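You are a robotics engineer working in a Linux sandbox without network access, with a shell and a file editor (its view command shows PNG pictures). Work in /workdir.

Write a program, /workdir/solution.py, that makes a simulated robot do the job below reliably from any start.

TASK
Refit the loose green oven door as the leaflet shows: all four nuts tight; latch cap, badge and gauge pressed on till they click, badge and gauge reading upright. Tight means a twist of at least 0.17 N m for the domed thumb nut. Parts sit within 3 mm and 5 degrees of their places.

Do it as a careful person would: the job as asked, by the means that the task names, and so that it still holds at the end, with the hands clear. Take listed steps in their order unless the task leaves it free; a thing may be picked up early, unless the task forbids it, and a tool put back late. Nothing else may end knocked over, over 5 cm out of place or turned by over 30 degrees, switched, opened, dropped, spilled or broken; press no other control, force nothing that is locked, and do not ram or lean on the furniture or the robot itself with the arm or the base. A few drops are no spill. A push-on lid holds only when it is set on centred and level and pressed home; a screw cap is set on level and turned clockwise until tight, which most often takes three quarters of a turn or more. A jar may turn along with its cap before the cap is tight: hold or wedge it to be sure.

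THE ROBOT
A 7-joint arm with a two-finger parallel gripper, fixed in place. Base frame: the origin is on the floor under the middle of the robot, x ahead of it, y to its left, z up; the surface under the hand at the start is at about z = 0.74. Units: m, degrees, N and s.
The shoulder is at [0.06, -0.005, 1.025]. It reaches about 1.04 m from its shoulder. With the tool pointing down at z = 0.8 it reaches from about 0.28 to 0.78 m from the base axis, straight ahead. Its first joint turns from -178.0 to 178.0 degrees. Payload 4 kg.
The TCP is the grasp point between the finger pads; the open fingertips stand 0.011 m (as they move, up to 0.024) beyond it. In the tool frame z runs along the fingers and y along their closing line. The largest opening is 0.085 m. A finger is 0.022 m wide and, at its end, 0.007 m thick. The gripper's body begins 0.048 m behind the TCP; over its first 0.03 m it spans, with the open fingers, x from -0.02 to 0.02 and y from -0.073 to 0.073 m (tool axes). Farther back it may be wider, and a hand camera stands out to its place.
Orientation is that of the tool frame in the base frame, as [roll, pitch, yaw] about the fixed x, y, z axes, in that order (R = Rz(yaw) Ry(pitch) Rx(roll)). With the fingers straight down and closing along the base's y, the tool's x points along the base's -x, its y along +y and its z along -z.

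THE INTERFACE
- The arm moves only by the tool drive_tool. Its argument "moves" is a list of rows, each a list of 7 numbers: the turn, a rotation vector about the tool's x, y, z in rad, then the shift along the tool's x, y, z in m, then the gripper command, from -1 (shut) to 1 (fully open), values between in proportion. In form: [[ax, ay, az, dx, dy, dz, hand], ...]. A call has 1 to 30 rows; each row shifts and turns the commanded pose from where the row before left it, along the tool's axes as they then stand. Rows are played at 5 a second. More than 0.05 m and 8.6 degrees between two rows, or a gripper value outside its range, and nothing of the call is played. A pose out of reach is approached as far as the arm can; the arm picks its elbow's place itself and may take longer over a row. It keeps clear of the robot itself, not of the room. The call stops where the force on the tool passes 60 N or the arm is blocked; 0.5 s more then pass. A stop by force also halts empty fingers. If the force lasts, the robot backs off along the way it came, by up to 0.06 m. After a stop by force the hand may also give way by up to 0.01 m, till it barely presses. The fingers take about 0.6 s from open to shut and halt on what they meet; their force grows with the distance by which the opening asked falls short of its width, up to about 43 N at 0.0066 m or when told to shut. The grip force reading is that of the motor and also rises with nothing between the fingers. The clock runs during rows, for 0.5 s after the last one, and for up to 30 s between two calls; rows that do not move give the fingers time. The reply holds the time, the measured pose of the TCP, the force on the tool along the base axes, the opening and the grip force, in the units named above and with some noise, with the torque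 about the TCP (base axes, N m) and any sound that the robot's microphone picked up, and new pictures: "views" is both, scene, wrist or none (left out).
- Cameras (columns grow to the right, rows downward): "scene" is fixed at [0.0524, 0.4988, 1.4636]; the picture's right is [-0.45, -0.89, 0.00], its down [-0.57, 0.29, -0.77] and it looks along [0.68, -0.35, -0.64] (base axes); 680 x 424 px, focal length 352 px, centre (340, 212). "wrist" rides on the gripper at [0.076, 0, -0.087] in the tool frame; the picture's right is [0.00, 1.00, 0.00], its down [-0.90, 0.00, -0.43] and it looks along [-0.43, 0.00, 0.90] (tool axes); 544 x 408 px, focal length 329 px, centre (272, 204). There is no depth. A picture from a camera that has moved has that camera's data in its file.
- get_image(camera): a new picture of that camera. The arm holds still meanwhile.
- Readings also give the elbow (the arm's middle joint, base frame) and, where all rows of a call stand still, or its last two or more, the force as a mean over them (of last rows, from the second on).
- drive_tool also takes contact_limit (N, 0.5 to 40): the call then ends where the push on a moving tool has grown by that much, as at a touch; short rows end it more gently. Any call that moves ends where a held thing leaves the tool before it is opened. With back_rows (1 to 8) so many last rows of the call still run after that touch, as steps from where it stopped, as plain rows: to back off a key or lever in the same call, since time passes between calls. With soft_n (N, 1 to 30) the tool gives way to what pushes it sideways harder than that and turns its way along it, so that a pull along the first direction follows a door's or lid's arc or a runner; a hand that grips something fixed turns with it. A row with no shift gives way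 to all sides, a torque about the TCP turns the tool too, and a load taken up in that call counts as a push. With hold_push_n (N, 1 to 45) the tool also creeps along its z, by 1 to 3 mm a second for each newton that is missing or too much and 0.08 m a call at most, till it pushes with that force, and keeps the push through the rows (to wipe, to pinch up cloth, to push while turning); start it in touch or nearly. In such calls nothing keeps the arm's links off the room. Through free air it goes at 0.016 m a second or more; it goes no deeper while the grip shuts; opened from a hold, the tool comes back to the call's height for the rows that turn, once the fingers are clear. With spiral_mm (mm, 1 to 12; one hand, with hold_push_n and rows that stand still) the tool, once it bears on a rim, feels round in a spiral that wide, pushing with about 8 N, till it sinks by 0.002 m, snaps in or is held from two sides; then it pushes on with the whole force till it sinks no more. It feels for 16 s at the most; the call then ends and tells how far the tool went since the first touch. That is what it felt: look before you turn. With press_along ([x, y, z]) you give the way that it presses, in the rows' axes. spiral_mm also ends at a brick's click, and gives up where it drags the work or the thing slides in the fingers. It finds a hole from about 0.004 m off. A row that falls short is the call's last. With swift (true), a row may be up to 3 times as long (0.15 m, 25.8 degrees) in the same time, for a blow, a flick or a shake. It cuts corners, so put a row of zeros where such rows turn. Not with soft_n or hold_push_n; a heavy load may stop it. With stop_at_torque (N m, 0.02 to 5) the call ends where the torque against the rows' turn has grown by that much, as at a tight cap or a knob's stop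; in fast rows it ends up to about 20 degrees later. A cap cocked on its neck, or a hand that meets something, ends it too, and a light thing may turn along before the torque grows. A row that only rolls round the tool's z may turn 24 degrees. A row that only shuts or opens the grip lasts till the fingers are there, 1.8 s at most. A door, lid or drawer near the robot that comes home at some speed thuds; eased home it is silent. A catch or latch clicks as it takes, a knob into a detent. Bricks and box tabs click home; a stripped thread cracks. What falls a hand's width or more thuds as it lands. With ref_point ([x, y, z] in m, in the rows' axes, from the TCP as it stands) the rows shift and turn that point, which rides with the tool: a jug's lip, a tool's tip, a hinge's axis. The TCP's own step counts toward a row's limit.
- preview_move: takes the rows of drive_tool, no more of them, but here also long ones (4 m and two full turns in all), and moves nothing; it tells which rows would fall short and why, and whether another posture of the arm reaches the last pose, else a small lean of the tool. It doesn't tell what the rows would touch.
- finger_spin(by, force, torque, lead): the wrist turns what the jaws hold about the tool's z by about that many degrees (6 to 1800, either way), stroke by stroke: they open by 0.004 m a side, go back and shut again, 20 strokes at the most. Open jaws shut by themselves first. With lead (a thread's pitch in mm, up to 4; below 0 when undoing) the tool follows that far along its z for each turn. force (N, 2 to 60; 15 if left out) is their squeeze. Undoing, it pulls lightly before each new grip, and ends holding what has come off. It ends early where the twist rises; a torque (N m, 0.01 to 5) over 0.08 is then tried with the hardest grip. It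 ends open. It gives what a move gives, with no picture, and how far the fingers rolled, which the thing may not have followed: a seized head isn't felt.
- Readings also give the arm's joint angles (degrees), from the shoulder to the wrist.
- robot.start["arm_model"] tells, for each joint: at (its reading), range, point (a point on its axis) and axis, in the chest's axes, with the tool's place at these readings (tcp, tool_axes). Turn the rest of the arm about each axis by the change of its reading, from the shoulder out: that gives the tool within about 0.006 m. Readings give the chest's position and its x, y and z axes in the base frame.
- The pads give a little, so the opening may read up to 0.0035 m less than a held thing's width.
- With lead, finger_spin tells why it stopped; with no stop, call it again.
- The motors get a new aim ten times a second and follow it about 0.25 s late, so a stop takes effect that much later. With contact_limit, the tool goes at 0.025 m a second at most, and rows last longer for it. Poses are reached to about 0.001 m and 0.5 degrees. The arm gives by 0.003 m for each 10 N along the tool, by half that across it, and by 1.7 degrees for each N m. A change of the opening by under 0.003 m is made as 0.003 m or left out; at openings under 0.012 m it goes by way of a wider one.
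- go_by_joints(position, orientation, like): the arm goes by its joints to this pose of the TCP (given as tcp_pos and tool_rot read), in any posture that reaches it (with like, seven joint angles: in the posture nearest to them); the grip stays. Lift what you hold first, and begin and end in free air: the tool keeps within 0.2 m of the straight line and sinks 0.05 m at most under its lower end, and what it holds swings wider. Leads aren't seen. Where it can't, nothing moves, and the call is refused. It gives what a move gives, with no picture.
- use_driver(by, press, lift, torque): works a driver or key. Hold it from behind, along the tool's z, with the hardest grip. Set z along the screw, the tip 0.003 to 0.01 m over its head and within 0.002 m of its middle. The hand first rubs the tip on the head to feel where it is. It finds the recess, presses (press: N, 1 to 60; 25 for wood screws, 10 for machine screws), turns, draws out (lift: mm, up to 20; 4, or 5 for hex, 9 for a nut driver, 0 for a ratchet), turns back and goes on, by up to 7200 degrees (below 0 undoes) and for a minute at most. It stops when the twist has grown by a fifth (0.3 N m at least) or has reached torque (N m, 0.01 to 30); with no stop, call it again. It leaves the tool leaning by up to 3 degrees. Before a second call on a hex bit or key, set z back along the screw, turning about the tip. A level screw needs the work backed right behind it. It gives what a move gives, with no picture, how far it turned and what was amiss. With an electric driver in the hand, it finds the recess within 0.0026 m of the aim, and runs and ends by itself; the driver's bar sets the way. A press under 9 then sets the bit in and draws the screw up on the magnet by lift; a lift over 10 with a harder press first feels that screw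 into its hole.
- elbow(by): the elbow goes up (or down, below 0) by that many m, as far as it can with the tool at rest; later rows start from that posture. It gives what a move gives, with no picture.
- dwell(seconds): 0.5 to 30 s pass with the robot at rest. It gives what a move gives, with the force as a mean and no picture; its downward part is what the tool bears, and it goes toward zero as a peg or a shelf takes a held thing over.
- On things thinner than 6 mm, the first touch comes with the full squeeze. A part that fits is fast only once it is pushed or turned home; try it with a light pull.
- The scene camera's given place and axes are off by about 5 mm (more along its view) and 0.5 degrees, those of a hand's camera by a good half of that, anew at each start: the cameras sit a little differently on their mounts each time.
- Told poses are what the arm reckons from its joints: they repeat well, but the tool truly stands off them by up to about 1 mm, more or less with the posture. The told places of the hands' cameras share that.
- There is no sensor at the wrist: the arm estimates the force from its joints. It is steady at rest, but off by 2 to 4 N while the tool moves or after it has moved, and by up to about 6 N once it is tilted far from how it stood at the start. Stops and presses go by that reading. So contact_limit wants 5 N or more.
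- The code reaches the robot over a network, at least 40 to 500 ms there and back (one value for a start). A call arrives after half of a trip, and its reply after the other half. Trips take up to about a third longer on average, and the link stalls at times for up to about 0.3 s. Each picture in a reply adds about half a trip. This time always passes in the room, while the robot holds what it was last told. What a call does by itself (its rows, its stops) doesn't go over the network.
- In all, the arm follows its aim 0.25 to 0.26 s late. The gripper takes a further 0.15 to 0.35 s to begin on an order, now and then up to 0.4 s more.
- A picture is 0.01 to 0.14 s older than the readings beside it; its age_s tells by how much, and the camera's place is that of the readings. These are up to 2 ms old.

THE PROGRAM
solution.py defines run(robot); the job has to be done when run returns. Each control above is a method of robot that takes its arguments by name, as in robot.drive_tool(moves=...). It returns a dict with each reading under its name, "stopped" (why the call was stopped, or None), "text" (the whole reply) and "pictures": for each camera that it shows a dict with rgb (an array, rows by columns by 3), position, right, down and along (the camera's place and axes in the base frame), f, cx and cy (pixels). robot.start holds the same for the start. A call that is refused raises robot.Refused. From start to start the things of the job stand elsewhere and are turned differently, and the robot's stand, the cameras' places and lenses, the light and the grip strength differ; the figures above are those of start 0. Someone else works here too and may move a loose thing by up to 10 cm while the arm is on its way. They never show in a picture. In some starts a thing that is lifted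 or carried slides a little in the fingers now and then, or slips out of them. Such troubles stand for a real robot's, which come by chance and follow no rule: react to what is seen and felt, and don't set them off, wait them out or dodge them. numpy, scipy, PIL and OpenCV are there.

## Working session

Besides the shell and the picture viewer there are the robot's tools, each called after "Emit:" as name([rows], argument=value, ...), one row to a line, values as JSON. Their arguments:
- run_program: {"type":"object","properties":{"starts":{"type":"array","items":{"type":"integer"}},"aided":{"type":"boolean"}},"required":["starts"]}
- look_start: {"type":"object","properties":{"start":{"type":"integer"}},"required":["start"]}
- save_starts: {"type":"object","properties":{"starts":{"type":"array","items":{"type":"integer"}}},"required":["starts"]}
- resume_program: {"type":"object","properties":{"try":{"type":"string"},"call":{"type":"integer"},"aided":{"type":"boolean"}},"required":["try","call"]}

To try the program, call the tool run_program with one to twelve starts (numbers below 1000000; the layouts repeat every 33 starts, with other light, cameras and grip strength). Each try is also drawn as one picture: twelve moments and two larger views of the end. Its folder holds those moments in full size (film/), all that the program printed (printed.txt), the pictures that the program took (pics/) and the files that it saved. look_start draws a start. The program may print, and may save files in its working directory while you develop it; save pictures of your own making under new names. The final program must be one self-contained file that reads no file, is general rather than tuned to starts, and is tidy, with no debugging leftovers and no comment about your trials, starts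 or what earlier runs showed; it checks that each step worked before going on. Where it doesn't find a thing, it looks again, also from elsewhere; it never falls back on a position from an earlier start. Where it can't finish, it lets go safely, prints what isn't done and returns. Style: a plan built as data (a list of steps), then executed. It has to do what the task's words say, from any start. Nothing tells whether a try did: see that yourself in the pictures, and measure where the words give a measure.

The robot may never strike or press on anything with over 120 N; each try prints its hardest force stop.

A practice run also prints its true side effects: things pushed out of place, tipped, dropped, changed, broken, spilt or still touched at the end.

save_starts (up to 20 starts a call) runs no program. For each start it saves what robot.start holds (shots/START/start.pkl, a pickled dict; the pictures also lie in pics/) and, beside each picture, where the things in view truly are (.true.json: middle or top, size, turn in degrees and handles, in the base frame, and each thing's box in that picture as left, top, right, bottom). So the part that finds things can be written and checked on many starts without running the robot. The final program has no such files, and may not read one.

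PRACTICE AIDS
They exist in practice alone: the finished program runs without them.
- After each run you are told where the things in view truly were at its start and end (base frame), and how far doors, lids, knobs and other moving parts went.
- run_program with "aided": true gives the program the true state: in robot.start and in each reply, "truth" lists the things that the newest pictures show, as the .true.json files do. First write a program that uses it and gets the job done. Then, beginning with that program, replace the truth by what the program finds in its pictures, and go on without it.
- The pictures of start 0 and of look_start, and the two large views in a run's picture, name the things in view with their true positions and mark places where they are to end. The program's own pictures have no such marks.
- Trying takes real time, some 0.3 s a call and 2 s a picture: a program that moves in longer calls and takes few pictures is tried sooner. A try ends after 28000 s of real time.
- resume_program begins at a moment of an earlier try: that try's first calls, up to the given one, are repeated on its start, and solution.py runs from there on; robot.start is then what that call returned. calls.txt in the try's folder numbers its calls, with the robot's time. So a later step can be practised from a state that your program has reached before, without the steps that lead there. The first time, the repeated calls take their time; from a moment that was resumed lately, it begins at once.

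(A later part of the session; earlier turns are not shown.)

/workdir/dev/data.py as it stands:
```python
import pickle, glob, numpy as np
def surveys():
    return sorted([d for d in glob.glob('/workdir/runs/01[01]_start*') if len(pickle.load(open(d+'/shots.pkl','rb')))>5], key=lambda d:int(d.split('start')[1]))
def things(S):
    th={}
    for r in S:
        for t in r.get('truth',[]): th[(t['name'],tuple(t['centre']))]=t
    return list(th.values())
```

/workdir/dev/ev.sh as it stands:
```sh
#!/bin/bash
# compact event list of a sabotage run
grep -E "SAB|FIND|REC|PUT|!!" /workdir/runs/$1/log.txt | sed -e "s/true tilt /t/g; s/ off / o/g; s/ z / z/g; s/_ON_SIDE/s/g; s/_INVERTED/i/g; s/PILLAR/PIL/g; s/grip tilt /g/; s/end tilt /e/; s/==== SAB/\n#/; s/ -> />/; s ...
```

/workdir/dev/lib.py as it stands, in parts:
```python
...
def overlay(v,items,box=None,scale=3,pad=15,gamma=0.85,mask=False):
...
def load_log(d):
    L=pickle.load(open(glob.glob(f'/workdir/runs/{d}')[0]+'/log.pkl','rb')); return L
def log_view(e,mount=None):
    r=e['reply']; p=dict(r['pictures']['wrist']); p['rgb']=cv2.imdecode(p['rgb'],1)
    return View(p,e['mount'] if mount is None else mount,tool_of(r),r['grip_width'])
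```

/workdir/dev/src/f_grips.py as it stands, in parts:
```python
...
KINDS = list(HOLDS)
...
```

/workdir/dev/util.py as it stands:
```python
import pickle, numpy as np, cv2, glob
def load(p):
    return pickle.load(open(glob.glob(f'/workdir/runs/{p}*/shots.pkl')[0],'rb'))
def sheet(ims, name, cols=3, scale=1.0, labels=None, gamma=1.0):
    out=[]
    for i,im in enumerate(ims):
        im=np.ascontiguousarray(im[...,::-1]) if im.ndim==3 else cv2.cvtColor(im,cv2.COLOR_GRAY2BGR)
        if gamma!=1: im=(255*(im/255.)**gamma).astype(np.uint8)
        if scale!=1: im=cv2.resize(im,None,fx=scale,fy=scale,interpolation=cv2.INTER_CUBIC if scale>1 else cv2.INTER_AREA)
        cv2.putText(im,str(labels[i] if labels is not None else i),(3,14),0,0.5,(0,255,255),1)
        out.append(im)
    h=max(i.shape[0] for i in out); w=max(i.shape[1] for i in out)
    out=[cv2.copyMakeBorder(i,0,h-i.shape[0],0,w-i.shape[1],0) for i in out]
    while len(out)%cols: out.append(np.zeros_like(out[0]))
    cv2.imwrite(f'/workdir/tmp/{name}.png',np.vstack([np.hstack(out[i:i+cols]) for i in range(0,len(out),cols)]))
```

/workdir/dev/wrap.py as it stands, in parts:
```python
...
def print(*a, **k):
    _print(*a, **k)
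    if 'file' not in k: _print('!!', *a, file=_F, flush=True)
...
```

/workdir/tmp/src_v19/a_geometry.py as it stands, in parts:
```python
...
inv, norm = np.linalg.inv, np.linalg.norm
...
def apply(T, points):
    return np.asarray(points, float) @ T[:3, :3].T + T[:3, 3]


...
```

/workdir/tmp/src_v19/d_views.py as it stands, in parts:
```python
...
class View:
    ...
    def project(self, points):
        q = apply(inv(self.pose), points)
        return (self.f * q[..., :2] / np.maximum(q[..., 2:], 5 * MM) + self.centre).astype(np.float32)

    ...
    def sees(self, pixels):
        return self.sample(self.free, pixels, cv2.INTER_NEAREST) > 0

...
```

Emit:
run_program(starts=[363,378,386,389,390,391,392,393,394,371,379,384], aided=true)

```text
start 363: the program ran to its end; ended at 694 s after 281 calls; force stops 0; side effects: none; picture: runs/029_start363/film.png
truly, at the start (base frame, m): hinge strap middle [0.69, -0.23, 0.751], turned -5.0 degrees; hinge strap middle [0.635, -0.298, 0.751], turned 180.0 degrees; handle pillar middle [0.664, 0.422, 0.753], turned -58.0 degrees; handle pillar middle [0.6, 0.249, 0.753], turned 4.0 degrees; handle bar middle [0.719, 0.275, 0.745], turned -10.0 degrees; latch bush middle [0.459, 0.195, 0.744], turned -121.0 degrees; latch bar middle [0.675, 0.342, 0.757], turned 13.0 degrees; domed thumb nut middle [0.524, -0.233, 0.749], turned -4.0 degrees; domed thumb nut middle [0.455, -0.078, 0.749], turned -13.0 degrees; domed thumb nut middle [0.448, -0.277, 0.749], turned 170.0 degrees; latch cap middle [0.608, 0.447, 0.747], turned 7.0 degrees; name badge middle [0.473, 0.401, 0.745], turned -76.0 degrees; heat gauge middle [0.427, 0.276, 0.749], turned -66.0 degrees; loose oven door middle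 [0.625, 0.02, 0.78], turned -90.0 degrees
truly, at the end (base frame, m): hinge strap middle [0.55, -0.133, 0.785], turned -90.0 degrees; hinge strap middle [0.701, -0.133, 0.785], turned -90.0 degrees; handle pillar middle [0.651, 0.092, 0.787], turned -89.0 degrees; handle pillar middle [0.65, 0.192, 0.787], turned -38.0 degrees; handle bar middle [0.651, 0.141, 0.805], turned -90.0 degrees; latch bar middle [0.565, 0.168, 0.799], turned -90.0 degrees; domed thumb nut middle [0.7, -0.115, 0.8], turned -129.0 degrees; domed thumb nut middle [0.65, 0.092, 0.825], turned -22.0 degrees; domed thumb nut middle [0.65, 0.192, 0.825], turned 151.0 degrees; domed thumb nut middle [0.55, -0.115, 0.8], turned -25.0 degrees; latch cap middle [0.565, 0.115, 0.798], turned -99.0 degrees; name badge middle [0.54, -0.005, 0.779], turned -90.0 degrees; heat gauge middle [0.695, -0.005, 0.783], turned -90.0 degrees; loose oven door middle [0.625, 0.02, 0.78], turned -90.0 degrees; leaflet middle [0.884, -0.057, 0.873], turned -89.0 degrees
The door is refitted.

start 378: the program ran to its end; ended at 823 s after 330 calls; force stops 0; side effects: none; picture: runs/029_start378/film.png
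truly, at the start (base frame, m): hinge strap middle [0.395, -0.315, 0.751], turned 3.0 degrees; hinge strap middle [0.487, -0.404, 0.751], turned 7.0 degrees; handle pillar middle [0.243, -0.088, 0.753], turned 84.0 degrees; handle pillar middle [0.487, 0.319, 0.753], turned -31.0 degrees; handle bar middle [0.501, 0.17, 0.745], turned -1.0 degrees; latch bush middle [0.256, 0.103, 0.744], turned 92.0 degrees; latch bar middle [0.561, 0.236, 0.757], turned 15.0 degrees; domed thumb nut middle [0.525, -0.335, 0.749], turned -42.0 degrees; domed thumb nut middle [0.24, -0.316, 0.749], turned -104.0 degrees; domed thumb nut middle [0.359, -0.422, 0.749], turned 97.0 degrees; domed thumb nut middle [0.39, -0.464, 0.749], turned -176.0 degrees; latch cap middle [0.239, -0.041, 0.747], turned 124.0 degrees; name badge middle [0.278, 0.178, 0.745], turned -160.0 degrees; heat gauge middle [0.338, 0.321, 0.749], turned 168.0 degrees; loose oven door middle [0.425, -0.08, 0.78], turned -90.0 degrees; model hotplate lid middle [0.4, -0.51, 0.746], turned -87.0 degrees
truly, at the end (base frame, m): hinge strap middle [0.351, -0.233, 0.785], turned -90.0 degrees; hinge strap middle [0.5, -0.234, 0.785], turned -90.0 degrees; handle pillar middle [0.451, -0.008, 0.787], turned 115.0 degrees; handle bar middle [0.45, 0.042, 0.805], turned -90.0 degrees; latch bar middle [0.366, 0.068, 0.799], turned -90.0 degrees; domed thumb nut middle [0.525, -0.335, 0.749], turned -42.0 degrees; domed thumb nut middle [0.35, -0.215, 0.8], turned 94.0 degrees; domed thumb nut middle [0.5, -0.215, 0.8], turned -18.0 degrees; latch cap middle [0.365, 0.015, 0.798], turned 51.0 degrees; name badge middle [0.34, -0.105, 0.779], turned -90.0 degrees; heat gauge middle [0.495, -0.105, 0.783], turned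 -90.0 degrees; loose oven door middle [0.425, -0.08, 0.78], turned -90.0 degrees; leaflet middle [0.694, -0.053, 0.873], turned -89.0 degrees
inner nut on the handle: no nut is to be had
inner nut on the handle: no nut is to be had
inner nut on the handle: no nut is to be had
FAILED inner nut on the handle gave up on the inner nut on the handle
The door is refitted.

start 386: the program ran to its end; ended at 670 s after 278 calls; force stops 0; side effects: none; picture: runs/029_start386/film.png
truly, at the start (base frame, m): hinge strap middle [0.594, 0.062, 0.751], turned -43.0 degrees; hinge strap middle [0.748, 0.171, 0.751], turned -138.0 degrees; handle pillar middle [0.228, 0.405, 0.753], turned 92.0 degrees; handle bar middle [0.141, 0.584, 0.745], turned 23.0 degrees; latch bush middle [0.318, 0.304, 0.744], turned -147.0 degrees; latch bar middle [0.299, 0.649, 0.757], turned 57.0 degrees; domed thumb nut middle [0.365, 0.268, 0.749], turned 101.0 degrees; domed thumb nut middle [0.583, 0.195, 0.749], turned -49.0 degrees; domed thumb nut middle [0.687, 0.314, 0.749], turned 144.0 degrees; domed thumb nut middle [0.751, 0.391, 0.749], turned -61.0 degrees; name badge middle [0.307, 0.786, 0.745], turned 44.0 degrees; heat gauge middle [0.224, 0.672, 0.749], turned -78.0 degrees; loose oven door middle [0.463, 0.421, 0.78], turned -45.0 degrees; model hotplate lid middle [0.7, 0.049, 0.746], turned -43.0 degrees; model hotplate lid middle [0.75, 0.099, 0.746], turned -42.0 degrees
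truly, at the end (base frame, m): hinge strap middle [0.52, 0.259, 0.785], turned -45.0 degrees; hinge strap middle [0.625, 0.366, 0.785], turned -44.0 degrees; handle pillar middle [0.431, 0.49, 0.787], turned -89.0 degrees; handle pillar middle [0.36, 0.56, 0.787], turned 95.0 degrees; handle bar middle [0.395, 0.524, 0.805], turned -46.0 degrees; latch bush middle [0.354, 0.445, 0.778], turned -135.0 degrees; latch bar middle [0.316, 0.484, 0.799], turned -45.0 degrees; domed thumb nut middle [0.36, 0.56, 0.825], turned -130.0 degrees; domed thumb nut middle [0.506, 0.272, 0.8], turned 128.0 degrees; domed thumb nut middle [0.612, 0.378, 0.8], turned 0.0 degrees; domed thumb nut middle [0.43, 0.489, 0.825], turned -29.0 degrees; latch cap middle [0.354, 0.446, 0.798], turned -16.0 degrees; name badge middle [0.421, 0.343, 0.779], turned -45.0 degrees; heat gauge middle [0.531, 0.453, 0.783], turned -45.0 degrees; loose oven door middle [0.463, 0.421, 0.78], turned -45.0 degrees; leaflet middle [0.627, 0.623, 0.873], turned -44.0 degrees
The door is refitted.

start 389: the program ran to its end; ended at 1032 s after 344 calls; force stops 0; side effects: none; picture: runs/029_start389/film.png
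truly, at the start (base frame, m): hinge strap middle [0.632, -0.349, 0.751], turned -120.0 degrees; hinge strap middle [0.424, -0.396, 0.751], turned -174.0 degrees; handle pillar middle [0.299, 0.251, 0.753], turned 15.0 degrees; handle pillar middle [0.381, 0.337, 0.753], turned 119.0 degrees; handle bar middle [0.329, 0.201, 0.745], turned 179.0 degrees; latch bush middle [0.352, 0.251, 0.744], turned 96.0 degrees; latch bar middle [0.557, 0.25, 0.757], turned -27.0 degrees; domed thumb nut middle [0.444, -0.313, 0.749], turned -2.0 degrees; domed thumb nut middle [0.312, -0.205, 0.749], turned -92.0 degrees; domed thumb nut middle [0.306, -0.306, 0.749], turned 165.0 degrees; domed thumb nut middle [0.288, -0.018, 0.749], turned -26.0 degrees; latch cap middle [0.443, 0.352, 0.747], turned -77.0 degrees; name badge middle [0.666, 0.33, 0.745], turned -76.0 degrees; heat gauge middle [0.511, 0.334, 0.749], turned 0.0 degrees; loose oven door middle [0.475, -0.03, 0.78], turned -90.0 degrees
truly, at the end (base frame, m): hinge strap middle [0.551, -0.184, 0.785], turned -90.0 degrees; hinge strap middle [0.4, -0.183, 0.785], turned -90.0 degrees; handle pillar middle [0.501, 0.043, 0.787], turned -39.0 degrees; handle pillar middle [0.5, 0.142, 0.787], turned 91.0 degrees; handle bar middle [0.5, 0.092, 0.805], turned -90.0 degrees; latch bar middle [0.416, 0.119, 0.799], turned -90.0 degrees; domed thumb nut middle [0.4, -0.165, 0.8], turned -1.0 degrees; domed thumb nut middle [0.5, 0.042, 0.825], turned 65.0 degrees; domed thumb nut middle [0.5, 0.142, 0.825], turned 16.0 degrees; domed thumb nut middle [0.55, -0.165, 0.8], turned 113.0 degrees; latch cap middle [0.415, 0.065, 0.798], turned 174.0 degrees; name badge middle [0.544, 0.193, 0.766], turned -67.0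 degrees; heat gauge middle [0.545, -0.055, 0.783], turned -90.0 degrees; leaflet middle [0.736, -0.013, 0.873], turned -91.0 degrees; loose oven door middle [0.475, -0.03, 0.78], turned -90.0 degrees
latch bar: the arm was stopped on its way: stopped in row 6: the held thing left the tool; the commanded pose is now the measured one
latch bar: the arm falls short of a pose
name badge: the arm was stopped on its way: stopped in row 9: the held thing left the tool; the commanded pose is now the measured one
name badge: no badge is to be had
name badge: no badge is to be had
FAILED name badge gave up on the name badge
The door is refitted.

start 390: the program ran to its end; ended at 1932 s after 661 calls; force stops 0; side effects: none; picture: runs/029_start390/film.png
truly, at the start (base frame, m): hinge strap middle [0.692, 0.364, 0.751], turned -128.0 degrees; hinge strap middle [0.727, 0.293, 0.751], turned 39.0 degrees; handle pillar middle [0.079, 0.472, 0.753], turned -107.0 degrees; handle pillar middle [0.177, 0.544, 0.753], turned 41.0 degrees; handle bar middle [0.265, 0.63, 0.745], turned 33.0 degrees; latch bush middle [0.143, 0.409, 0.744], turned -123.0 degrees; latch bar middle [0.178, 0.668, 0.757], turned 26.0 degrees; domed thumb nut middle [0.274, 0.279, 0.749], turned -176.0 degrees; domed thumb nut middle [0.503, 0.197, 0.749], turned 137.0 degrees; domed thumb nut middle [0.636, 0.19, 0.749], turned 166.0 degrees; domed thumb nut middle [0.698, 0.157, 0.749], turned -5.0 degrees; latch cap middle [0.197, 0.348, 0.747], turned 59.0 degrees; name badge middle [0.249, 0.821, 0.745], turned 46.0 degrees; heat gauge middle [0.101, 0.556, 0.749], turned -145.0 degrees; model hotplate lid middle [0.629, 0.049, 0.746], turned -43.0 degrees;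 model hotplate lid middle [0.679, 0.099, 0.746], turned -42.0 degrees
truly, at the end (base frame, m): hinge strap middle [0.448, 0.26, 0.785], turned -45.0 degrees; hinge strap middle [0.554, 0.365, 0.785], turned -45.0 degrees; handle pillar middle [0.359, 0.489, 0.787], turned -138.0 degrees; handle pillar middle [0.289, 0.56, 0.787], turned 4.0 degrees; handle bar middle [0.325, 0.524, 0.805], turned -45.0 degrees; latch bush middle [0.283, 0.445, 0.778], turned -120.0 degrees; latch bar middle [0.622, 0.116, 0.748], turned 133.0 degrees; domed thumb nut middle [0.001, 0.196, 0.055], turned 126.0 degrees; domed thumb nut middle [0.531, 0.085, 0.749], turned 15.0 degrees; domed thumb nut middle [0.435, 0.272, 0.8], turned 160.0 degrees; domed thumb nut middle [0.541, 0.378, 0.8], turned -117.0 degrees; latch cap middle [0.283, 0.446, 0.798], turned 136.0 degrees; name badge middle [0.35, 0.343, 0.779], turned -45.0 degrees; heat gauge middle [0.46, 0.453, 0.783], turned -45.0 degrees; loose oven door middle [0.392, 0.421, 0.78], turned -45.0 degrees; leaflet middle [0.54, 0.648, 0.873], turned -43.0 degrees
nut on the upper strap: the arm was stopped on its way: stopped in row 5: the held thing left the tool; the commanded pose is now the measured one
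latch bar: no latch bar is to be had
latch bar: no latch bar is to be had
latch bar: no latch bar is to be had
FAILED latch bar gave up on the latch bar
outer nut on the handle: no nut is to be had
outer nut on the handle: no nut is to be had
outer nut on the handle: no nut is to be had
FAILED outer nut on the handle gave up on the outer nut on the handle
inner nut on the handle: no nut is to be had
inner nut on the handle: no nut is to be had
inner nut on the handle: no nut is to be had
FAILED inner nut on the handle gave up on the inner nut on the handle
The door is refitted.

start 391: the program ran to its end; ended at 1105 s after 342 calls; force stops 0; side effects: none; picture: runs/029_start391/film.png
truly, at the start (base frame, m): hinge strap middle [0.509, 0.252, 0.751], turned 45.0 degrees; hinge strap middle [0.685, 0.331, 0.751], turned 178.0 degrees; handle pillar middle [0.134, 0.738, 0.753], turned 166.0 degrees; handle pillar middle [-0.015, 0.524, 0.753], turned 111.0 degrees; handle bar middle [0.078, 0.406, 0.745], turned 135.0 degrees; latch bush middle [0.143, 0.578, 0.744], turned 153.0 degrees; latch bar middle [0.058, 0.656, 0.757], turned 131.0 degrees; domed thumb nut middle [0.321, 0.175, 0.749], turned -60.0 degrees; domed thumb nut middle [0.6, 0.219, 0.749], turned -97.0 degrees; domed thumb nut middle [0.454, 0.091, 0.749], turned 141.0 degrees; domed thumb nut middle [0.382, 0.145, 0.749], turned 159.0 degrees; latch cap middle [0.209, 0.75, 0.747], turned -87.0 degrees; name badge middle [0.093, 0.693, 0.745], turned -53.0 degrees; heat gauge middle [0.028, 0.592, 0.749], turned 29.0 degrees; loose oven door middle [0.322, 0.421, 0.78], turned -45.0 degrees
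truly, at the end (base frame, m): hinge strap middle [0.483, 0.366, 0.785], turned -45.0 degrees; hinge strap middle [0.377, 0.26, 0.785], turned -45.0 degrees; handle pillar middle [0.289, 0.489, 0.787], turned 70.0 degrees; handle bar middle [0.254, 0.525, 0.805], turned -45.0 degrees; latch bush middle [0.213, 0.446, 0.778], turned 105.0 degrees; latch bar middle [0.474, 0.15, 0.748], turned -3.0 degrees; domed thumb nut middle [0.289, 0.489, 0.825], turned 88.0 degrees; domed thumb nut middle [0.47, 0.378, 0.8], turned -41.0 degrees; domed thumb nut middle [0.218, 0.56, 0.825], turned -9.0 degrees; domed thumb nut middle [0.364, 0.272, 0.8], turned -76.0 degrees; latch cap middle [0.212, 0.446, 0.798], turned -132.0 degrees; name badge middle [0.28, 0.343, 0.779], turned -45.0 degrees; heat gauge middle [0.389, 0.453, 0.783], turned -45.0 degrees; loose oven door middle [0.322, 0.421, 0.78], turned -45.0 degrees; leaflet middle [0.465, 0.657, 0.873], turned -47.0 degrees
latch bar: no latch bar is to be had
latch bar: no latch bar is to be had
latch bar: no latch bar is to be had
FAILED latch bar gave up on the latch bar
The door is refitted.

start 392: the program ran to its end; ended at 766 s after 300 calls; force stops 0; side effects: none; picture: runs/029_start392/film.png
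truly, at the start (base frame, m): hinge strap middle [0.666, 0.265, 0.751], turned 46.0 degrees; hinge strap middle [0.64, 0.163, 0.751], turned 43.0 degrees; handle pillar middle [0.081, 0.62, 0.753], turned -144.0 degrees; handle pillar middle [0.163, 0.692, 0.753], turned -118.0 degrees; handle bar middle [0.173, 0.538, 0.745], turned 120.0 degrees; latch bush middle [0.129, 0.367, 0.744], turned 132.0 degrees; latch bar middle [0.215, 0.602, 0.757], turned 138.0 degrees; domed thumb nut middle [0.683, 0.123, 0.749], turned -154.0 degrees; domed thumb nut middle [0.363, 0.1, 0.749], turned 11.0 degrees; domed thumb nut middle [0.481, 0.092, 0.749], turned -27.0 degrees; domed thumb nut middle [0.517, 0.151, 0.749], turned -13.0 degrees; latch cap middle [0.163, 0.438, 0.747], turned 152.0 degrees; name badge middle [0.285, 0.72, 0.745], turned -100.0 degrees; heat gauge middle [0.033, 0.523, 0.749], turned -87.0 degrees; loose oven door middle [0.393, 0.35, 0.78], turned -45.0 degrees; leaflet middle [0.55, 0.561, 0.873], turned -43.0 degrees
truly, at the end (base frame, m): hinge strap middle [0.447, 0.188, 0.785], turned -46.0 degrees; hinge strap middle [0.554, 0.294, 0.785], turned -45.0 degrees; handle pillar middle [0.359, 0.419, 0.787], turned -139.0 degrees; handle bar middle [0.324, 0.453, 0.805], turned -45.0 degrees; latch bar middle [0.246, 0.412, 0.799], turned -45.0 degrees; domed thumb nut middle [0.435, 0.201, 0.8], turned -127.0 degrees; domed thumb nut middle [0.359, 0.419, 0.825], turned 22.0 degrees; domed thumb nut middle [0.289, 0.489, 0.825], turned 54.0 degrees; domed thumb nut middle [0.541, 0.307, 0.8], turned 165.0 degrees; latch cap middle [0.283, 0.375, 0.798], turned -44.0 degrees; name badge middle [0.35, 0.272, 0.779], turned -45.0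 degrees; heat gauge middle [0.46, 0.382, 0.783], turned -46.0 degrees; loose oven door middle [0.393, 0.35, 0.78], turned -45.0 degrees; leaflet middle [0.55, 0.561, 0.873], turned -43.0 degrees
The door is refitted.

start 393: the program ran to its end; ended at 947 s after 359 calls; force stops 0; side effects: none; picture: runs/029_start393/film.png
truly, at the start (base frame, m): hinge strap middle [0.489, -0.281, 0.751], turned -8.0 degrees; hinge strap middle [0.491, -0.35, 0.751], turned -6.0 degrees; handle pillar middle [0.242, 0.289, 0.753], turned -8.0 degrees; handle pillar middle [0.637, 0.198, 0.753], turned -137.0 degrees; handle bar middle [0.496, 0.195, 0.745], turned 3.0 degrees; latch bush middle [0.286, 0.283, 0.744], turned -80.0 degrees; latch bar middle [0.502, 0.307, 0.757], turned -20.0 degrees; domed thumb nut middle [0.32, -0.345, 0.749], turned 74.0 degrees; domed thumb nut middle [0.391, -0.407, 0.749], turned -128.0 degrees; domed thumb nut middle [0.252, -0.114, 0.749], turned 131.0 degrees; domed thumb nut middle [0.322, -0.27, 0.749], turned 69.0 degrees; latch cap middle [0.696, 0.263, 0.747], turned -177.0 degrees; name badge middle [0.37, 0.246, 0.745], turned -116.0 degrees; heat gauge middle [0.439, 0.397, 0.749], turned 106.0 degrees; loose oven door middle [0.425, -0.03, 0.78], turned -90.0 degrees; leaflet middle [0.679, -0.074, 0.873], turned -90.0 degrees
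truly, at the end (base frame, m): hinge strap middle [0.351, -0.184, 0.785], turned -90.0 degrees; hinge strap middle [0.5, -0.184, 0.785], turned -90.0 degrees; handle pillar middle [0.45, 0.041, 0.787], turned -63.0 degrees; handle pillar middle [0.451, 0.142, 0.787], turned 137.0 degrees; handle bar middle [0.45, 0.091, 0.805], turned -90.0 degrees; latch bar middle [0.366, 0.118, 0.799], turned -90.0 degrees; domed thumb nut middle [0.45, 0.042, 0.825], turned 175.0 degrees; domed thumb nut middle [0.45, 0.142, 0.825], turned 81.0 degrees; domed thumb nut middle [0.35, -0.165, 0.8], turned -149.0 degrees; domed thumb nut middle [0.5, -0.165, 0.8], turned -33.0 degrees; latch cap middle [0.365, 0.065, 0.798], turned 135.0 degrees; name badge middle [0.34, -0.055, 0.779], turned -90.0 degrees; heat gauge middle [0.495, -0.055, 0.783], turned -91.0 degrees; loose oven door middle [0.425, -0.03, 0.78], turned -90.0 degrees; leaflet middle [0.679, -0.074, 0.873], turned -90.0 degrees
nut on the lower strap: the arm was stopped on its way: stopped in row 4: the held thing left the tool; the commanded pose is now the measured one
latch bar: the arm was stopped on its way: stopped in row 5: the held thing left the tool; the commanded pose is now the measured one
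latch bar: the arm was stopped on its way: stopped in row 5: the held thing left the tool; the commanded pose is now the measured one
inner nut on the handle: the arm was stopped on its way: stopped in row 6: the held thing left the tool; the commanded pose is now the measured one
The door is refitted.

start 394: the program ran to its end; ended at 927 s after 323 calls; force stops 0; side effects: none; picture: runs/029_start394/film.png
truly, at the start (base frame, m): hinge strap middle [0.542, -0.31, 0.751], turned 5.0 degrees; hinge strap middle [0.51, -0.428, 0.751], turned -94.0 degrees; handle pillar middle [0.291, -0.044, 0.753], turned -99.0 degrees; handle pillar middle [0.424, 0.268, 0.753], turned 173.0 degrees; handle bar middle [0.343, 0.21, 0.745], turned -3.0 degrees; latch bush middle [0.436, 0.328, 0.744], turned -9.0 degrees; latch bar middle [0.318, 0.327, 0.757], turned 86.0 degrees; domed thumb nut middle [0.641, -0.408, 0.749], turned -71.0 degrees; domed thumb nut middle [0.39, -0.266, 0.749], turned 50.0 degrees; domed thumb nut middle [0.292, -0.096, 0.749], turned 71.0 degrees; domed thumb nut middle [0.409, -0.32, 0.749], turned 126.0 degrees; latch cap middle [0.301, 0.143, 0.747], turned -33.0 degrees; name badge middle [0.548, 0.204, 0.745], turned -171.0 degrees; heat gauge middle [0.519, 0.28, 0.749], turned -168.0 degrees; loose oven door middle [0.475, -0.03, 0.78], turned -90.0 degrees; leaflet middle [0.74, -0.03, 0.873], turned -88.0 degrees
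truly, at the end (base frame, m): hinge strap middle [0.551, -0.184, 0.785], turned -90.0 degrees; hinge strap middle [0.4, -0.183, 0.785], turned -90.0 degrees; handle pillar middle [0.5, 0.042, 0.787], turned -49.0 degrees; handle pillar middle [0.5, 0.142, 0.787], turned 161.0 degrees; handle bar middle [0.501, 0.093, 0.805], turned -90.0 degrees; latch bar middle [0.416, 0.118, 0.799], turned -90.0 degrees; domed thumb nut middle [0.4, -0.165, 0.8], turned -67.0 degrees; domed thumb nut middle [0.55, -0.165, 0.8], turned 95.0 degrees; domed thumb nut middle [0.5, 0.142, 0.825], turned 76.0 degrees; domed thumb nut middle [0.5, 0.042, 0.825], turned 138.0 degrees; latch cap middle [0.415, 0.065, 0.798], turned -136.0 degrees; name badge middle [0.39, -0.055, 0.779], turned -90.0 degrees; heat gauge middle [0.545, -0.055, 0.783], turned -90.0 degrees; loose oven door middle [0.475, -0.03, 0.78], turned -90.0 degrees; leaflet middle [0.74, -0.03, 0.873], turned -88.0 degrees
nut on the upper strap: the arm was stopped on its way: stopped in row 4: the held thing left the tool; the commanded pose is now the measured one
nut on the lower strap: the arm was stopped on its way: stopped in row 4: the held thing left the tool; the commanded pose is now the measured one
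nut on the lower strap: the arm was stopped on its way: stopped in row 4: the held thing left the tool; the commanded pose is now the measured one
The door is refitted.

start 371: the program ran to its end; ended at 899 s after 299 calls; force stops 0; side effects: none; picture: runs/029_start371/film.png
truly, at the start (base frame, m): hinge strap middle [0.33, -0.236, 0.751], turned -43.0 degrees; hinge strap middle [0.446, -0.245, 0.751], turned 89.0 degrees; handle pillar middle [0.297, 0.129, 0.753], turned 177.0 degrees; handle pillar middle [0.408, 0.363, 0.753], turned -59.0 degrees; handle bar middle [0.48, 0.312, 0.745], turned -10.0 degrees; latch bush middle [0.309, 0.235, 0.744], turned -160.0 degrees; latch bar middle [0.536, 0.359, 0.757], turned -1.0 degrees; domed thumb nut middle [0.731, -0.243, 0.749], turned 159.0 degrees; domed thumb nut middle [0.644, -0.281, 0.749], turned -27.0 degrees; domed thumb nut middle [0.6, -0.162, 0.749], turned 162.0 degrees; domed thumb nut middle [0.31, -0.001, 0.749], turned 146.0 degrees; latch cap middle [0.346, 0.455, 0.747], turned 2.0 degrees; name badge middle [0.646, 0.443, 0.745], turned 159.0 degrees; heat gauge middle [0.329, 0.375, 0.749], turned 106.0 degrees; model hotplate lid middle [0.45, -0.36, 0.746], turned -87.0 degrees; loose oven door middle [0.475, 0.07, 0.78], turned -90.0 degrees
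truly, at the end (base frame, m): hinge strap middle [0.55, -0.084, 0.785], turned -90.0 degrees; hinge strap middle [0.4, -0.084, 0.785], turned -90.0 degrees; handle pillar middle [0.5, 0.141, 0.787], turned 163.0 degrees; handle pillar middle [0.5, 0.241, 0.787], turned -106.0 degrees; handle bar middle [0.5, 0.191, 0.805], turned -90.0 degrees; latch bar middle [0.415, 0.218, 0.799], turned -90.0 degrees; domed thumb nut middle [0.4, -0.065, 0.8], turned -58.0 degrees; domed thumb nut middle [0.5, 0.142, 0.825], turned -82.0 degrees; domed thumb nut middle [0.55, -0.065, 0.8], turned -20.0 degrees; domed thumb nut middle [0.5, 0.242, 0.825], turned 143.0 degrees; latch cap middle [0.415, 0.165, 0.798], turned 60.0 degrees; name badge middle [0.39, 0.045, 0.779], turned -90.0 degrees; heat gauge middle [0.545, 0.045, 0.783], turned -90.0 degrees; loose oven door middle [0.475, 0.07, 0.78], turned -90.0 degrees; leaflet middle [0.743, 0.119, 0.873], turned -90.0 degrees
inner nut on the handle: the arm was stopped on its way: stopped in row 5: the held thing left the tool; the commanded pose is now the measured one
The door is refitted.

start 379: the program ran to its end; ended at 797 s after 309 calls; force stops 0; side effects: none; picture: runs/029_start379/film.png
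truly, at the start (base frame, m): hinge strap middle [0.516, -0.157, 0.751], turned 2.0 degrees; hinge strap middle [0.748, -0.192, 0.751], turned 11.0 degrees; handle pillar middle [0.359, 0.324, 0.753], turned -92.0 degrees; handle pillar middle [0.352, 0.228, 0.753], turned -172.0 degrees; handle bar middle [0.56, 0.386, 0.745], turned -9.0 degrees; latch bush middle [0.414, 0.365, 0.744], turned 107.0 degrees; latch bar middle [0.526, 0.505, 0.757], turned -127.0 degrees; domed thumb nut middle [0.606, -0.275, 0.749], turned -99.0 degrees; domed thumb nut middle [0.382, -0.302, 0.749], turned 100.0 degrees; domed thumb nut middle [0.511, -0.224, 0.749], turned 95.0 degrees; domed thumb nut middle [0.388, -0.111, 0.749], turned 57.0 degrees; latch cap middle [0.635, 0.458, 0.747], turned -18.0 degrees; name badge middle [0.746, 0.443, 0.745], turned -105.0 degrees; heat gauge middle [0.426, 0.46, 0.749], turned 160.0 degrees; loose oven door middle [0.525, 0.12, 0.78], turned -90.0 degrees; leaflet middle [0.786, 0.093, 0.873], turned -89.0 degrees
truly, at the end (base frame, m): hinge strap middle [0.45, -0.034, 0.785], turned -91.0 degrees; hinge strap middle [0.6, -0.034, 0.785], turned -90.0 degrees; handle pillar middle [0.55, 0.292, 0.787], turned -61.0 degrees; handle pillar middle [0.55, 0.192, 0.787], turned -164.0 degrees; handle bar middle [0.55, 0.242, 0.805], turned -89.0 degrees; latch bar middle [0.465, 0.268, 0.799], turned -90.0 degrees; domed thumb nut middle [0.45, -0.015, 0.8], turned -66.0 degrees; domed thumb nut middle [0.55, 0.292, 0.825], turned 162.0 degrees; domed thumb nut middle [0.55, 0.192, 0.825], turned 118.0 degrees; domed thumb nut middle [0.6, -0.015, 0.8], turned 146.0 degrees; latch cap middle [0.465, 0.215, 0.798], turned -118.0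 degrees; name badge middle [0.44, 0.095, 0.779], turned -90.0 degrees; heat gauge middle [0.595, 0.095, 0.783], turned -90.0 degrees; loose oven door middle [0.525, 0.12, 0.78], turned -90.0 degrees; leaflet middle [0.786, 0.093, 0.873], turned -89.0 degrees
The door is refitted.

start 384: the program ran to its end; ended at 1020 s after 385 calls; force stops 0; side effects: none; picture: runs/029_start384/film.png
truly, at the start (base frame, m): hinge strap middle [0.544, -0.18, 0.751], turned 0.0 degrees; hinge strap middle [0.558, -0.274, 0.751], turned 11.0 degrees; handle pillar middle [0.284, 0.235, 0.753], turned -154.0 degrees; handle pillar middle [0.306, 0.359, 0.753], turned 113.0 degrees; handle bar middle [0.414, 0.422, 0.745], turned -144.0 degrees; latch bush middle [0.312, 0.133, 0.744], turned -80.0 degrees; latch bar middle [0.607, 0.393, 0.757], turned 3.0 degrees; domed thumb nut middle [0.571, -0.339, 0.749], turned 76.0 degrees; domed thumb nut middle [0.311, -0.026, 0.749], turned -178.0 degrees; domed thumb nut middle [0.403, -0.298, 0.749], turned 91.0 degrees; domed thumb nut middle [0.365, -0.217, 0.749], turned 135.0 degrees; latch cap middle [0.645, 0.335, 0.747], turned 24.0 degrees; name badge middle [0.627, 0.45, 0.745], turned 0.0 degrees; heat gauge middle [0.503, 0.312, 0.749], turned -142.0 degrees; loose oven door middle [0.475, 0.07, 0.78], turned -90.0 degrees; leaflet middle [0.733, 0.065, 0.873], turned -91.0 degrees
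truly, at the end (base frame, m): hinge strap middle [0.4, -0.083, 0.785], turned -90.0 degrees; hinge strap middle [0.548, -0.084, 0.785], turned -93.0 degrees; handle pillar middle [0.501, 0.242, 0.787], turned -170.0 degrees; handle pillar middle [0.499, 0.142, 0.787], turned 71.0 degrees; handle bar middle [0.5, 0.192, 0.805], turned -90.0 degrees; latch bar middle [0.416, 0.217, 0.799], turned -90.0 degrees; domed thumb nut middle [0.4, -0.065, 0.8], turned 136.0 degrees; domed thumb nut middle [0.5, 0.142, 0.825], turned 170.0 degrees; domed thumb nut middle [0.55, -0.065, 0.8], turned 98.0 degrees; domed thumb nut middle [0.5, 0.242, 0.825], turned -19.0 degrees; latch cap middle [0.415, 0.165, 0.798], turned 19.0 degrees; name badge middle [0.39, 0.045, 0.779], turned -90.0 degrees; heat gauge middle [0.545, 0.045, 0.783], turned -90.0 degrees; loose oven door middle [0.475, 0.07, 0.78], turned -90.0 degrees; leaflet middle [0.733, 0.065, 0.873], turned -91.0 degrees
latch bar: it does not go onto its pins
latch bar: the arm falls short of a pose
The door is refitted.
```

```bash
cd /workdir/dev; sed -i "s/| cut -c1-90/| sed 's\/np.float64\/\/g; s\/np.False_\/T\/g; s\/np.True_\/D\/g; s\/LATCH_ON_\/L\/g' | cut -c1-110/" ev.sh; for s in 378 389 390 391 384; do echo "--- $s"; ./ev.sh 029_start$s | cut -c1-1900; done
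```

```text
--- 378
PUT BUSH>BUSH g10 e10 door
# 5 drop|*|F LLEFT 1.15 T t87 z-1 o13.4|REC 4 LLEFT>LLEFT 1.52 t87 z-1 o12.7|PUT LLEFT>LATCH g30 e55 table|REC 4 LATCH>LATCH 1.45 t0 z0 o1.3|REC 1 LATCH>LATCH 1.93 t0 z0 o0.6|REC 1 LATCH>LATCH 1.86 t0 z0 o0.9|PUT CAP>CAP g15 e15 door|SURV |PUT PIL>PIL g10 e10 door|REC 1 NUT>NUT 0.80 t0 z76 o314.9|F |SURV |F |SURV NUT 0.68 T t0 z76 o372.1|REC 4 NUT>NUT 0.92 t0 z76 o379.4|F |!! inner nut on the handle: no nut is to be had|!! inner nut on the handle: no nut is to be had|!! inner nut on the handle: no nut is to be had|!! FAILED inner nut on the handle gave up on the inner nut on the handle|!! The door is refitted.|
--- 389
PUT NUT>NUT g10 e10 door
# 5 drop|SAB trouble the arm was stopped on its way: stopped in row 4: the held thing left the tool; the commanded pose|F LATCH 1.28 T t0 z0 o1.0|REC 4 LATCH>LATCH 1.89 t0 z0 o0.8|REC 1 LATCH>LATCH 2.17 t0 z0 o1.0|REC 1 LATCH>LATCH 2.09 t0 z0 o1.2|!! latch bar: the arm was stopped on its way: stopped in row 6: the held thing left the tool; the commanded po|F LRIGHT 1.33 T t87 z-1 o14.2|REC 4 LRIGHT>LRIGHT 1.85 t87 z-1 o14.0|PUT LRIGHT>LATCH g10 e75 table|!! latch bar: the arm falls short of a pose|REC 4 LATCH>LATCH 1.85 t0 z0 o1.7|REC 1 LATCH>LATCH 1.89 t0 z0 o1.3|REC 1 LATCH>LATCH 1.92 t0 z0 o1.5|PUT NUT>NUT g0 e0 door|!! name badge: the arm was stopped on its way: stopped in row 9: the held thing left the tool; the commanded p|F BADGE_ON_EDGE 0.81 D t155 z0 o227.9|REC 4 BADGE_ON_EDGE>BADGE_ON_EDGE 0.92 t155 z0 o229.3|F |SURV BADGE_ON_EDGE 0.94 T t155 z0 o275.9|REC 4 BADGE_ON_EDGE>BADGEi 1.40 t155 z0 o276.2|F BADGEi 0.91 D t155 z0 o100.8|REC 4 BADGEi>BADGEi 0.49 t155 z0 o101.3|F |SURV BADGE_ON_EDGE 0.93 T t155 z0 o146.3|REC 4 BADGE_ON_EDGE>BADGEi 1.12 t155 z0 o149.8|F BADGE_ON_EDGE 0.85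 T t155 z0 o267.6|REC 2 BADGE_ON_EDGE>BADGEi 0.57 t155 z0 o264.3|!! name badge: no badge is to be had|F |!! name badge: no badge is to be had|!! FAILED name badge gave up on the name badge|!! The door is refitted.|
--- 390
REC 1 STRAP>STRAP 0.55 t0 z0 o52.9|F STRAP 1.52 T t0 z0 o0.8|!! nut on the upper strap: the arm was stopped on its way: stopped in row 5: the held thing left the tool; the|F |SURV NUT 0.92 T t0 z0 o6.3 NUT 0.87 T t0 z0 o3.9 NUT 0.66 T t0 z-694 o288.8 NUTs 0.72 T t0 z-694 o447.0|REC 4 NUT>NUT 2.10 t0 z0 o0.7|PUT NUT>NUT g25 e25 table|REC 4 NUT>NUT 1.83 t0 z0 o0.8|REC 4 NUT>NUT 1.67 t0 z0 o0.5
# 5 drop|*|F |SURV LATCH 0.91 D t87 z-1 o472.2 NUT 0.67 T t0 z-694 o287.4 NUT 0.67 T t0 z0 o91.5|REC 4 LATCH>LRIGHT 0.92 t87 z-1 o510.6|F |SURV LLEFT 0.8 T t87 z-1 o413.7 NUT 0.68 T t0 z-694 o527.0 NUT 0.65 T t0 z0 o87.0|REC 4 LLEFT>LLEFT 0.68 t87 z-1 o411.9|F LRIGHT 0.86 T t87 z-1 o421.2|REC 4 LRIGHT>LRIGHT 0.68 t87 z-1 o420.3|F |!! latch bar: no latch bar is to be had|!! latch bar: no latch bar is to be had|!! latch bar: no latch bar is to be had|!! FAILED latch bar gave up on the latch bar|REC 4 NUT>NUTs 1.05 t0 z-694 o530.2|F |SURV LATCH 0.71 T t87 z-1 o208.7 NUT 0.66 T t0 z0 o92.5 NUTs 0.74 T t0 z-694 o448.5|REC 4 NUTs>NUTi 0.81 t0 z-694 o443.9|F |SURV LATCH 0.72 T t87 z-1 o495.1 NUT 0.66 T t0 z0 o91.2 NUT 0.62 T t0 z-694 o370.6|REC 4 NUT>NUTs 0.98 t0 z0 o88.0|F NUT 0.76 T t0 z0 o194.6|REC 4 NUT>NUT 1.70 t0 z0 o195.0|F |REC 2 NUT>NUTs 1.18 t0 z-694 o368.1|!! outer nut on the handle: no nut is to be had|F |!! outer nut on the handle: no nut is to be had|!! outer nut on the handle: no nut is to be had|!! FAILED outer nut on the handle gave up on the outer nut on the handle|SURV LATCH 0.66 D t87 z-1 o396.7 NUT 0.67 T t0 z0 o92.3 NUT 0.64 T t0 z51 o626.9|REC 4 NUT>NUTs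 1.02 t0 z0 o88.2|F NUT 0.79 T t0 z0 o1.8|REC 4 NUT>NUT 2.30 t0 z0 o0.5|PUT NUT>NUT g10 e10 table|REC 4 NUT>NUTs 1.96 t90 z-5 o4.6|REC 4 NUTs>NUTs 2.06 t90 z-5 o5.7|PUT NUTs>NUT g30 e50 table|REC 4 NUT>NUTs 0.69 t180 z0 o13.8|F NUT 0.98 T t180 z0 o1.1|REC 4 NUT>NUTi 2.05 t180 z0 o1.2|PUT NUTi>NUTs g45 e45 table|!! inner nut on the handle: no nut is to be had|REC 4 NUTs>NUTs 1.70 t90 z-4 o0.8|PUT NUTs>NUT g15 e65 table|REC 4 NUT>NUT 2.34 t0 z0 o0.7|REC 4 NUT>NUT 2.39 t0 z0 o0.4|REC 4 NUT>NUT 2.27 t0 z0 o0.5|F |SURV NUTs 0.72 T t0 z0 o3.8 NUTs 0.72 T t0 z51 o626.3|REC 4 NUTs>NUT 2.43 t0 z0 o0.3|REC 4 NUTs>NUT 0.89 t0 z51 o627.1|!! inner nut on the handle: no nut is to be had|F |REC 4 NUT>NUT 2.16 t0 z0 o0
--- 391
|# 5 drop|*|F LLEFT 0.76 T t87 z-1 o17.4|REC 4 LLEFT>LRIGHT 1.13 t87 z-1 o13.5|F |SURV LRIGHT 0.83 T t87 z-1 o651.5|REC 4 LRIGHT>LLEFT 0.26 t87 z-1 o705.9|F LRIGHT 0.81 T t87 z-1 o650.9|REC 4 LRIGHT>LLEFT 0.51 t87 z-1 o641.6|F |SURV LATCH 0.69 D t87 z-1 o452.5|REC 4 LATCH>LATCH 0.83 t87 z-1 o451.9|REC 1 LATCH>LATCH 0.98 t87 z-1 o452.1|F |!! latch bar: no latch bar is to be had|!! latch bar: no latch bar is to be had|!! latch bar: no latch bar is to be had|!! FAILED latch bar gave up on the latch bar|PUT CAP>CAP g15 e15 door|PUT PIL>PIL g10 e10 door|REC 4 HANDLE>HANDLE_ON_EDGE 0.89 t0 z0 o14.9|F HANDLE 1.44 T t0 z0 o1.0|REC 4 HANDLE>HANDLE 2.40 t0 z0 o1.0|REC 1 HANDLE>HANDLE 2.59 t0 z0 o1.5|REC 1 HANDLE>HANDLE 2.73 t0 z0 o1.0|F HANDLE 1.37 T t0 z0 o1.4|REC 4 HANDLE>HANDLE 2.43 t0 z0 o1.5|REC 1 HANDLE>HANDLE 2.74 t0 z0 o1.3|REC 1 HANDLE>HANDLE 2.84 t0 z0 o1.3|!! The door is refitted.|
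--- 384
PUT STRAP>STRAP g10 e10 door|PUT NUT>NUT g45 e45 door
# 5 drop|*|F LATCH 0.97 T t0 z0 o0.8|REC 4 LATCH>LATCH 1.78 t0 z0 o1.2|REC 1 LATCH>LATCH 2.14 t0 z0 o1.3|REC 1 LATCH>LATCH 2.17 t0 z0 o1.1|!! latch bar: it does not go onto its pins|!! latch bar: the arm falls short of a pose|PUT LATCH>LATCH g0 e0 table|REC 4 LATCH>LRIGHT 0.53 t87 z-1 o104.0|F LLEFT 1.22 T t87 z-1 o12.4|REC 4 LLEFT>LLEFT 1.74 t87 z-1 o12.3|PUT LLEFT>LLEFT g10 e10 table|REC 4 LLEFT>LLEFT 1.79 t87 z-1 o12.7|PUT LLEFT>LATCH g10 e75 table|REC 4 LATCH>LATCH 2.24 t0 z0 o1.6|REC 1 LATCH>LATCH 2.20 t0 z0 o1.6|REC 1 LATCH>LATCH 2.28 t0 z0 o1.6|REC 1 NUT>NUT 0.70 t0 z76 o296.9|F |SURV |PUT NUT>NUT g0 e0 door|PUT BADGE>BADGE g10 e10 door|!! The door is refitted.|
```

```bash
cd /workdir/dev; cat > tourlib.py <<'EOF'
from lib import *
BY={k.name:k for k in KINDS if not k.fallen}
def tours(run):
    L=load_log(run); out=[]; cur=[]
    for i,e in enumerate(L):
        if e.get('where')==['travel'] and 'wrist' in (e['reply'].get('pictures') or {}): cur.append(i)
    return L,cur
EOF
grep -n "SURV\|FIND\|^==" /workdir/runs/029_start378/log.txt | cut -c1-120 | sed -n '8,30p'; python - <<'EOF'
import sys; sys.path.insert(0,'/workdir/dev')
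from tourlib import *
L,idx=tours('029_start378'); print(idx)
P=np.array([.525,-.335,.749]); ims=[];lab=[]
for i in idx:
    v=log_view(L[i]); uv=v.project(P[None])[0]
    if v.sees(uv[None])[0] and len(ims)<12 and (i<16 or i>250):
        x,y=uv.astype(int); ims.append(overlay(v,[],box=(x-60,y-45,x+60,y+45),scale=2)); lab.append(str(i))
sheet(ims,'a',cols=4,labels=lab)
print([(n,(apply(inv(L[20]['door']),T[:3,3])*1000).round().tolist()) for n,T in L[20]['loose'] if n in('nut','hotplate lid')])
EOF
```

```text
158:   FIND True [('LATCH_ON_LEFT', np.float64(1.15), np.False_, 'true tilt 87 z -1 off 13.4')]
211:== 6 latch cap real 991
243:== 7 outer pillar real 1150
258:   FIND False []
276:== 8 inner pillar real 1299
306:== 9 handle bar real 1409
328:== 10 outer nut on the handle real 1473
352:== 11 inner nut on the handle real 1718
362:   FIND True []
377:   FIND False []
381:   FIND True []
396:   FIND False [('NUT', np.float64(0.68), np.False_, 'true tilt 0 z 76 off 372.1')]
414:   FIND True []
419:== 12 heat gauge real 2033
460:== 13 name badge real 2280
[2, 3, 4, 5, 7, 8, 9, 10, 12, 13, 14, 15, 16, 20, 25, 26, 27, 31, 36, 37, 38, 45, 53, 54, 61, 69, 70, 79, 80, 84, 89, 90, 91, 100, 101, 102, 103, 104, 105, 106, 120, 121, 122, 123, 125, 126, 130, 135, 137, 139, 155, 166, 167, 168, 169, 171, 172, 173, 174, 176, 178, 179, 180, 181, 185, 190, 191, 192, 201, 202, 206, 211, 212, 213, 217, 222, 224, 225, 232, 240, 241, 242, 243, 244, 245, 246, 247, 248, 249, 250, 251, 253, 255, 257, 258, 259, 260, 261, 262, 263, 264, 266, 267, 268, 269, 271, 273, 274, 275, 276, 277, 278, 285, 286, 287, 289, 290, 294, 304, 314, 315, 316, 320, 329]
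[('hotplate lid', [432.0, -96.0, 0.0]), ('hotplate lid', [431.0, -25.0, 0.0]), ('nut', [385.0, -39.0, -0.0]), ('nut', [343.0, -70.0, -0.0]), ('nut', [229.0, -185.0, -0.0]), ('nut', [253.0, 103.0, -0.0])]
```

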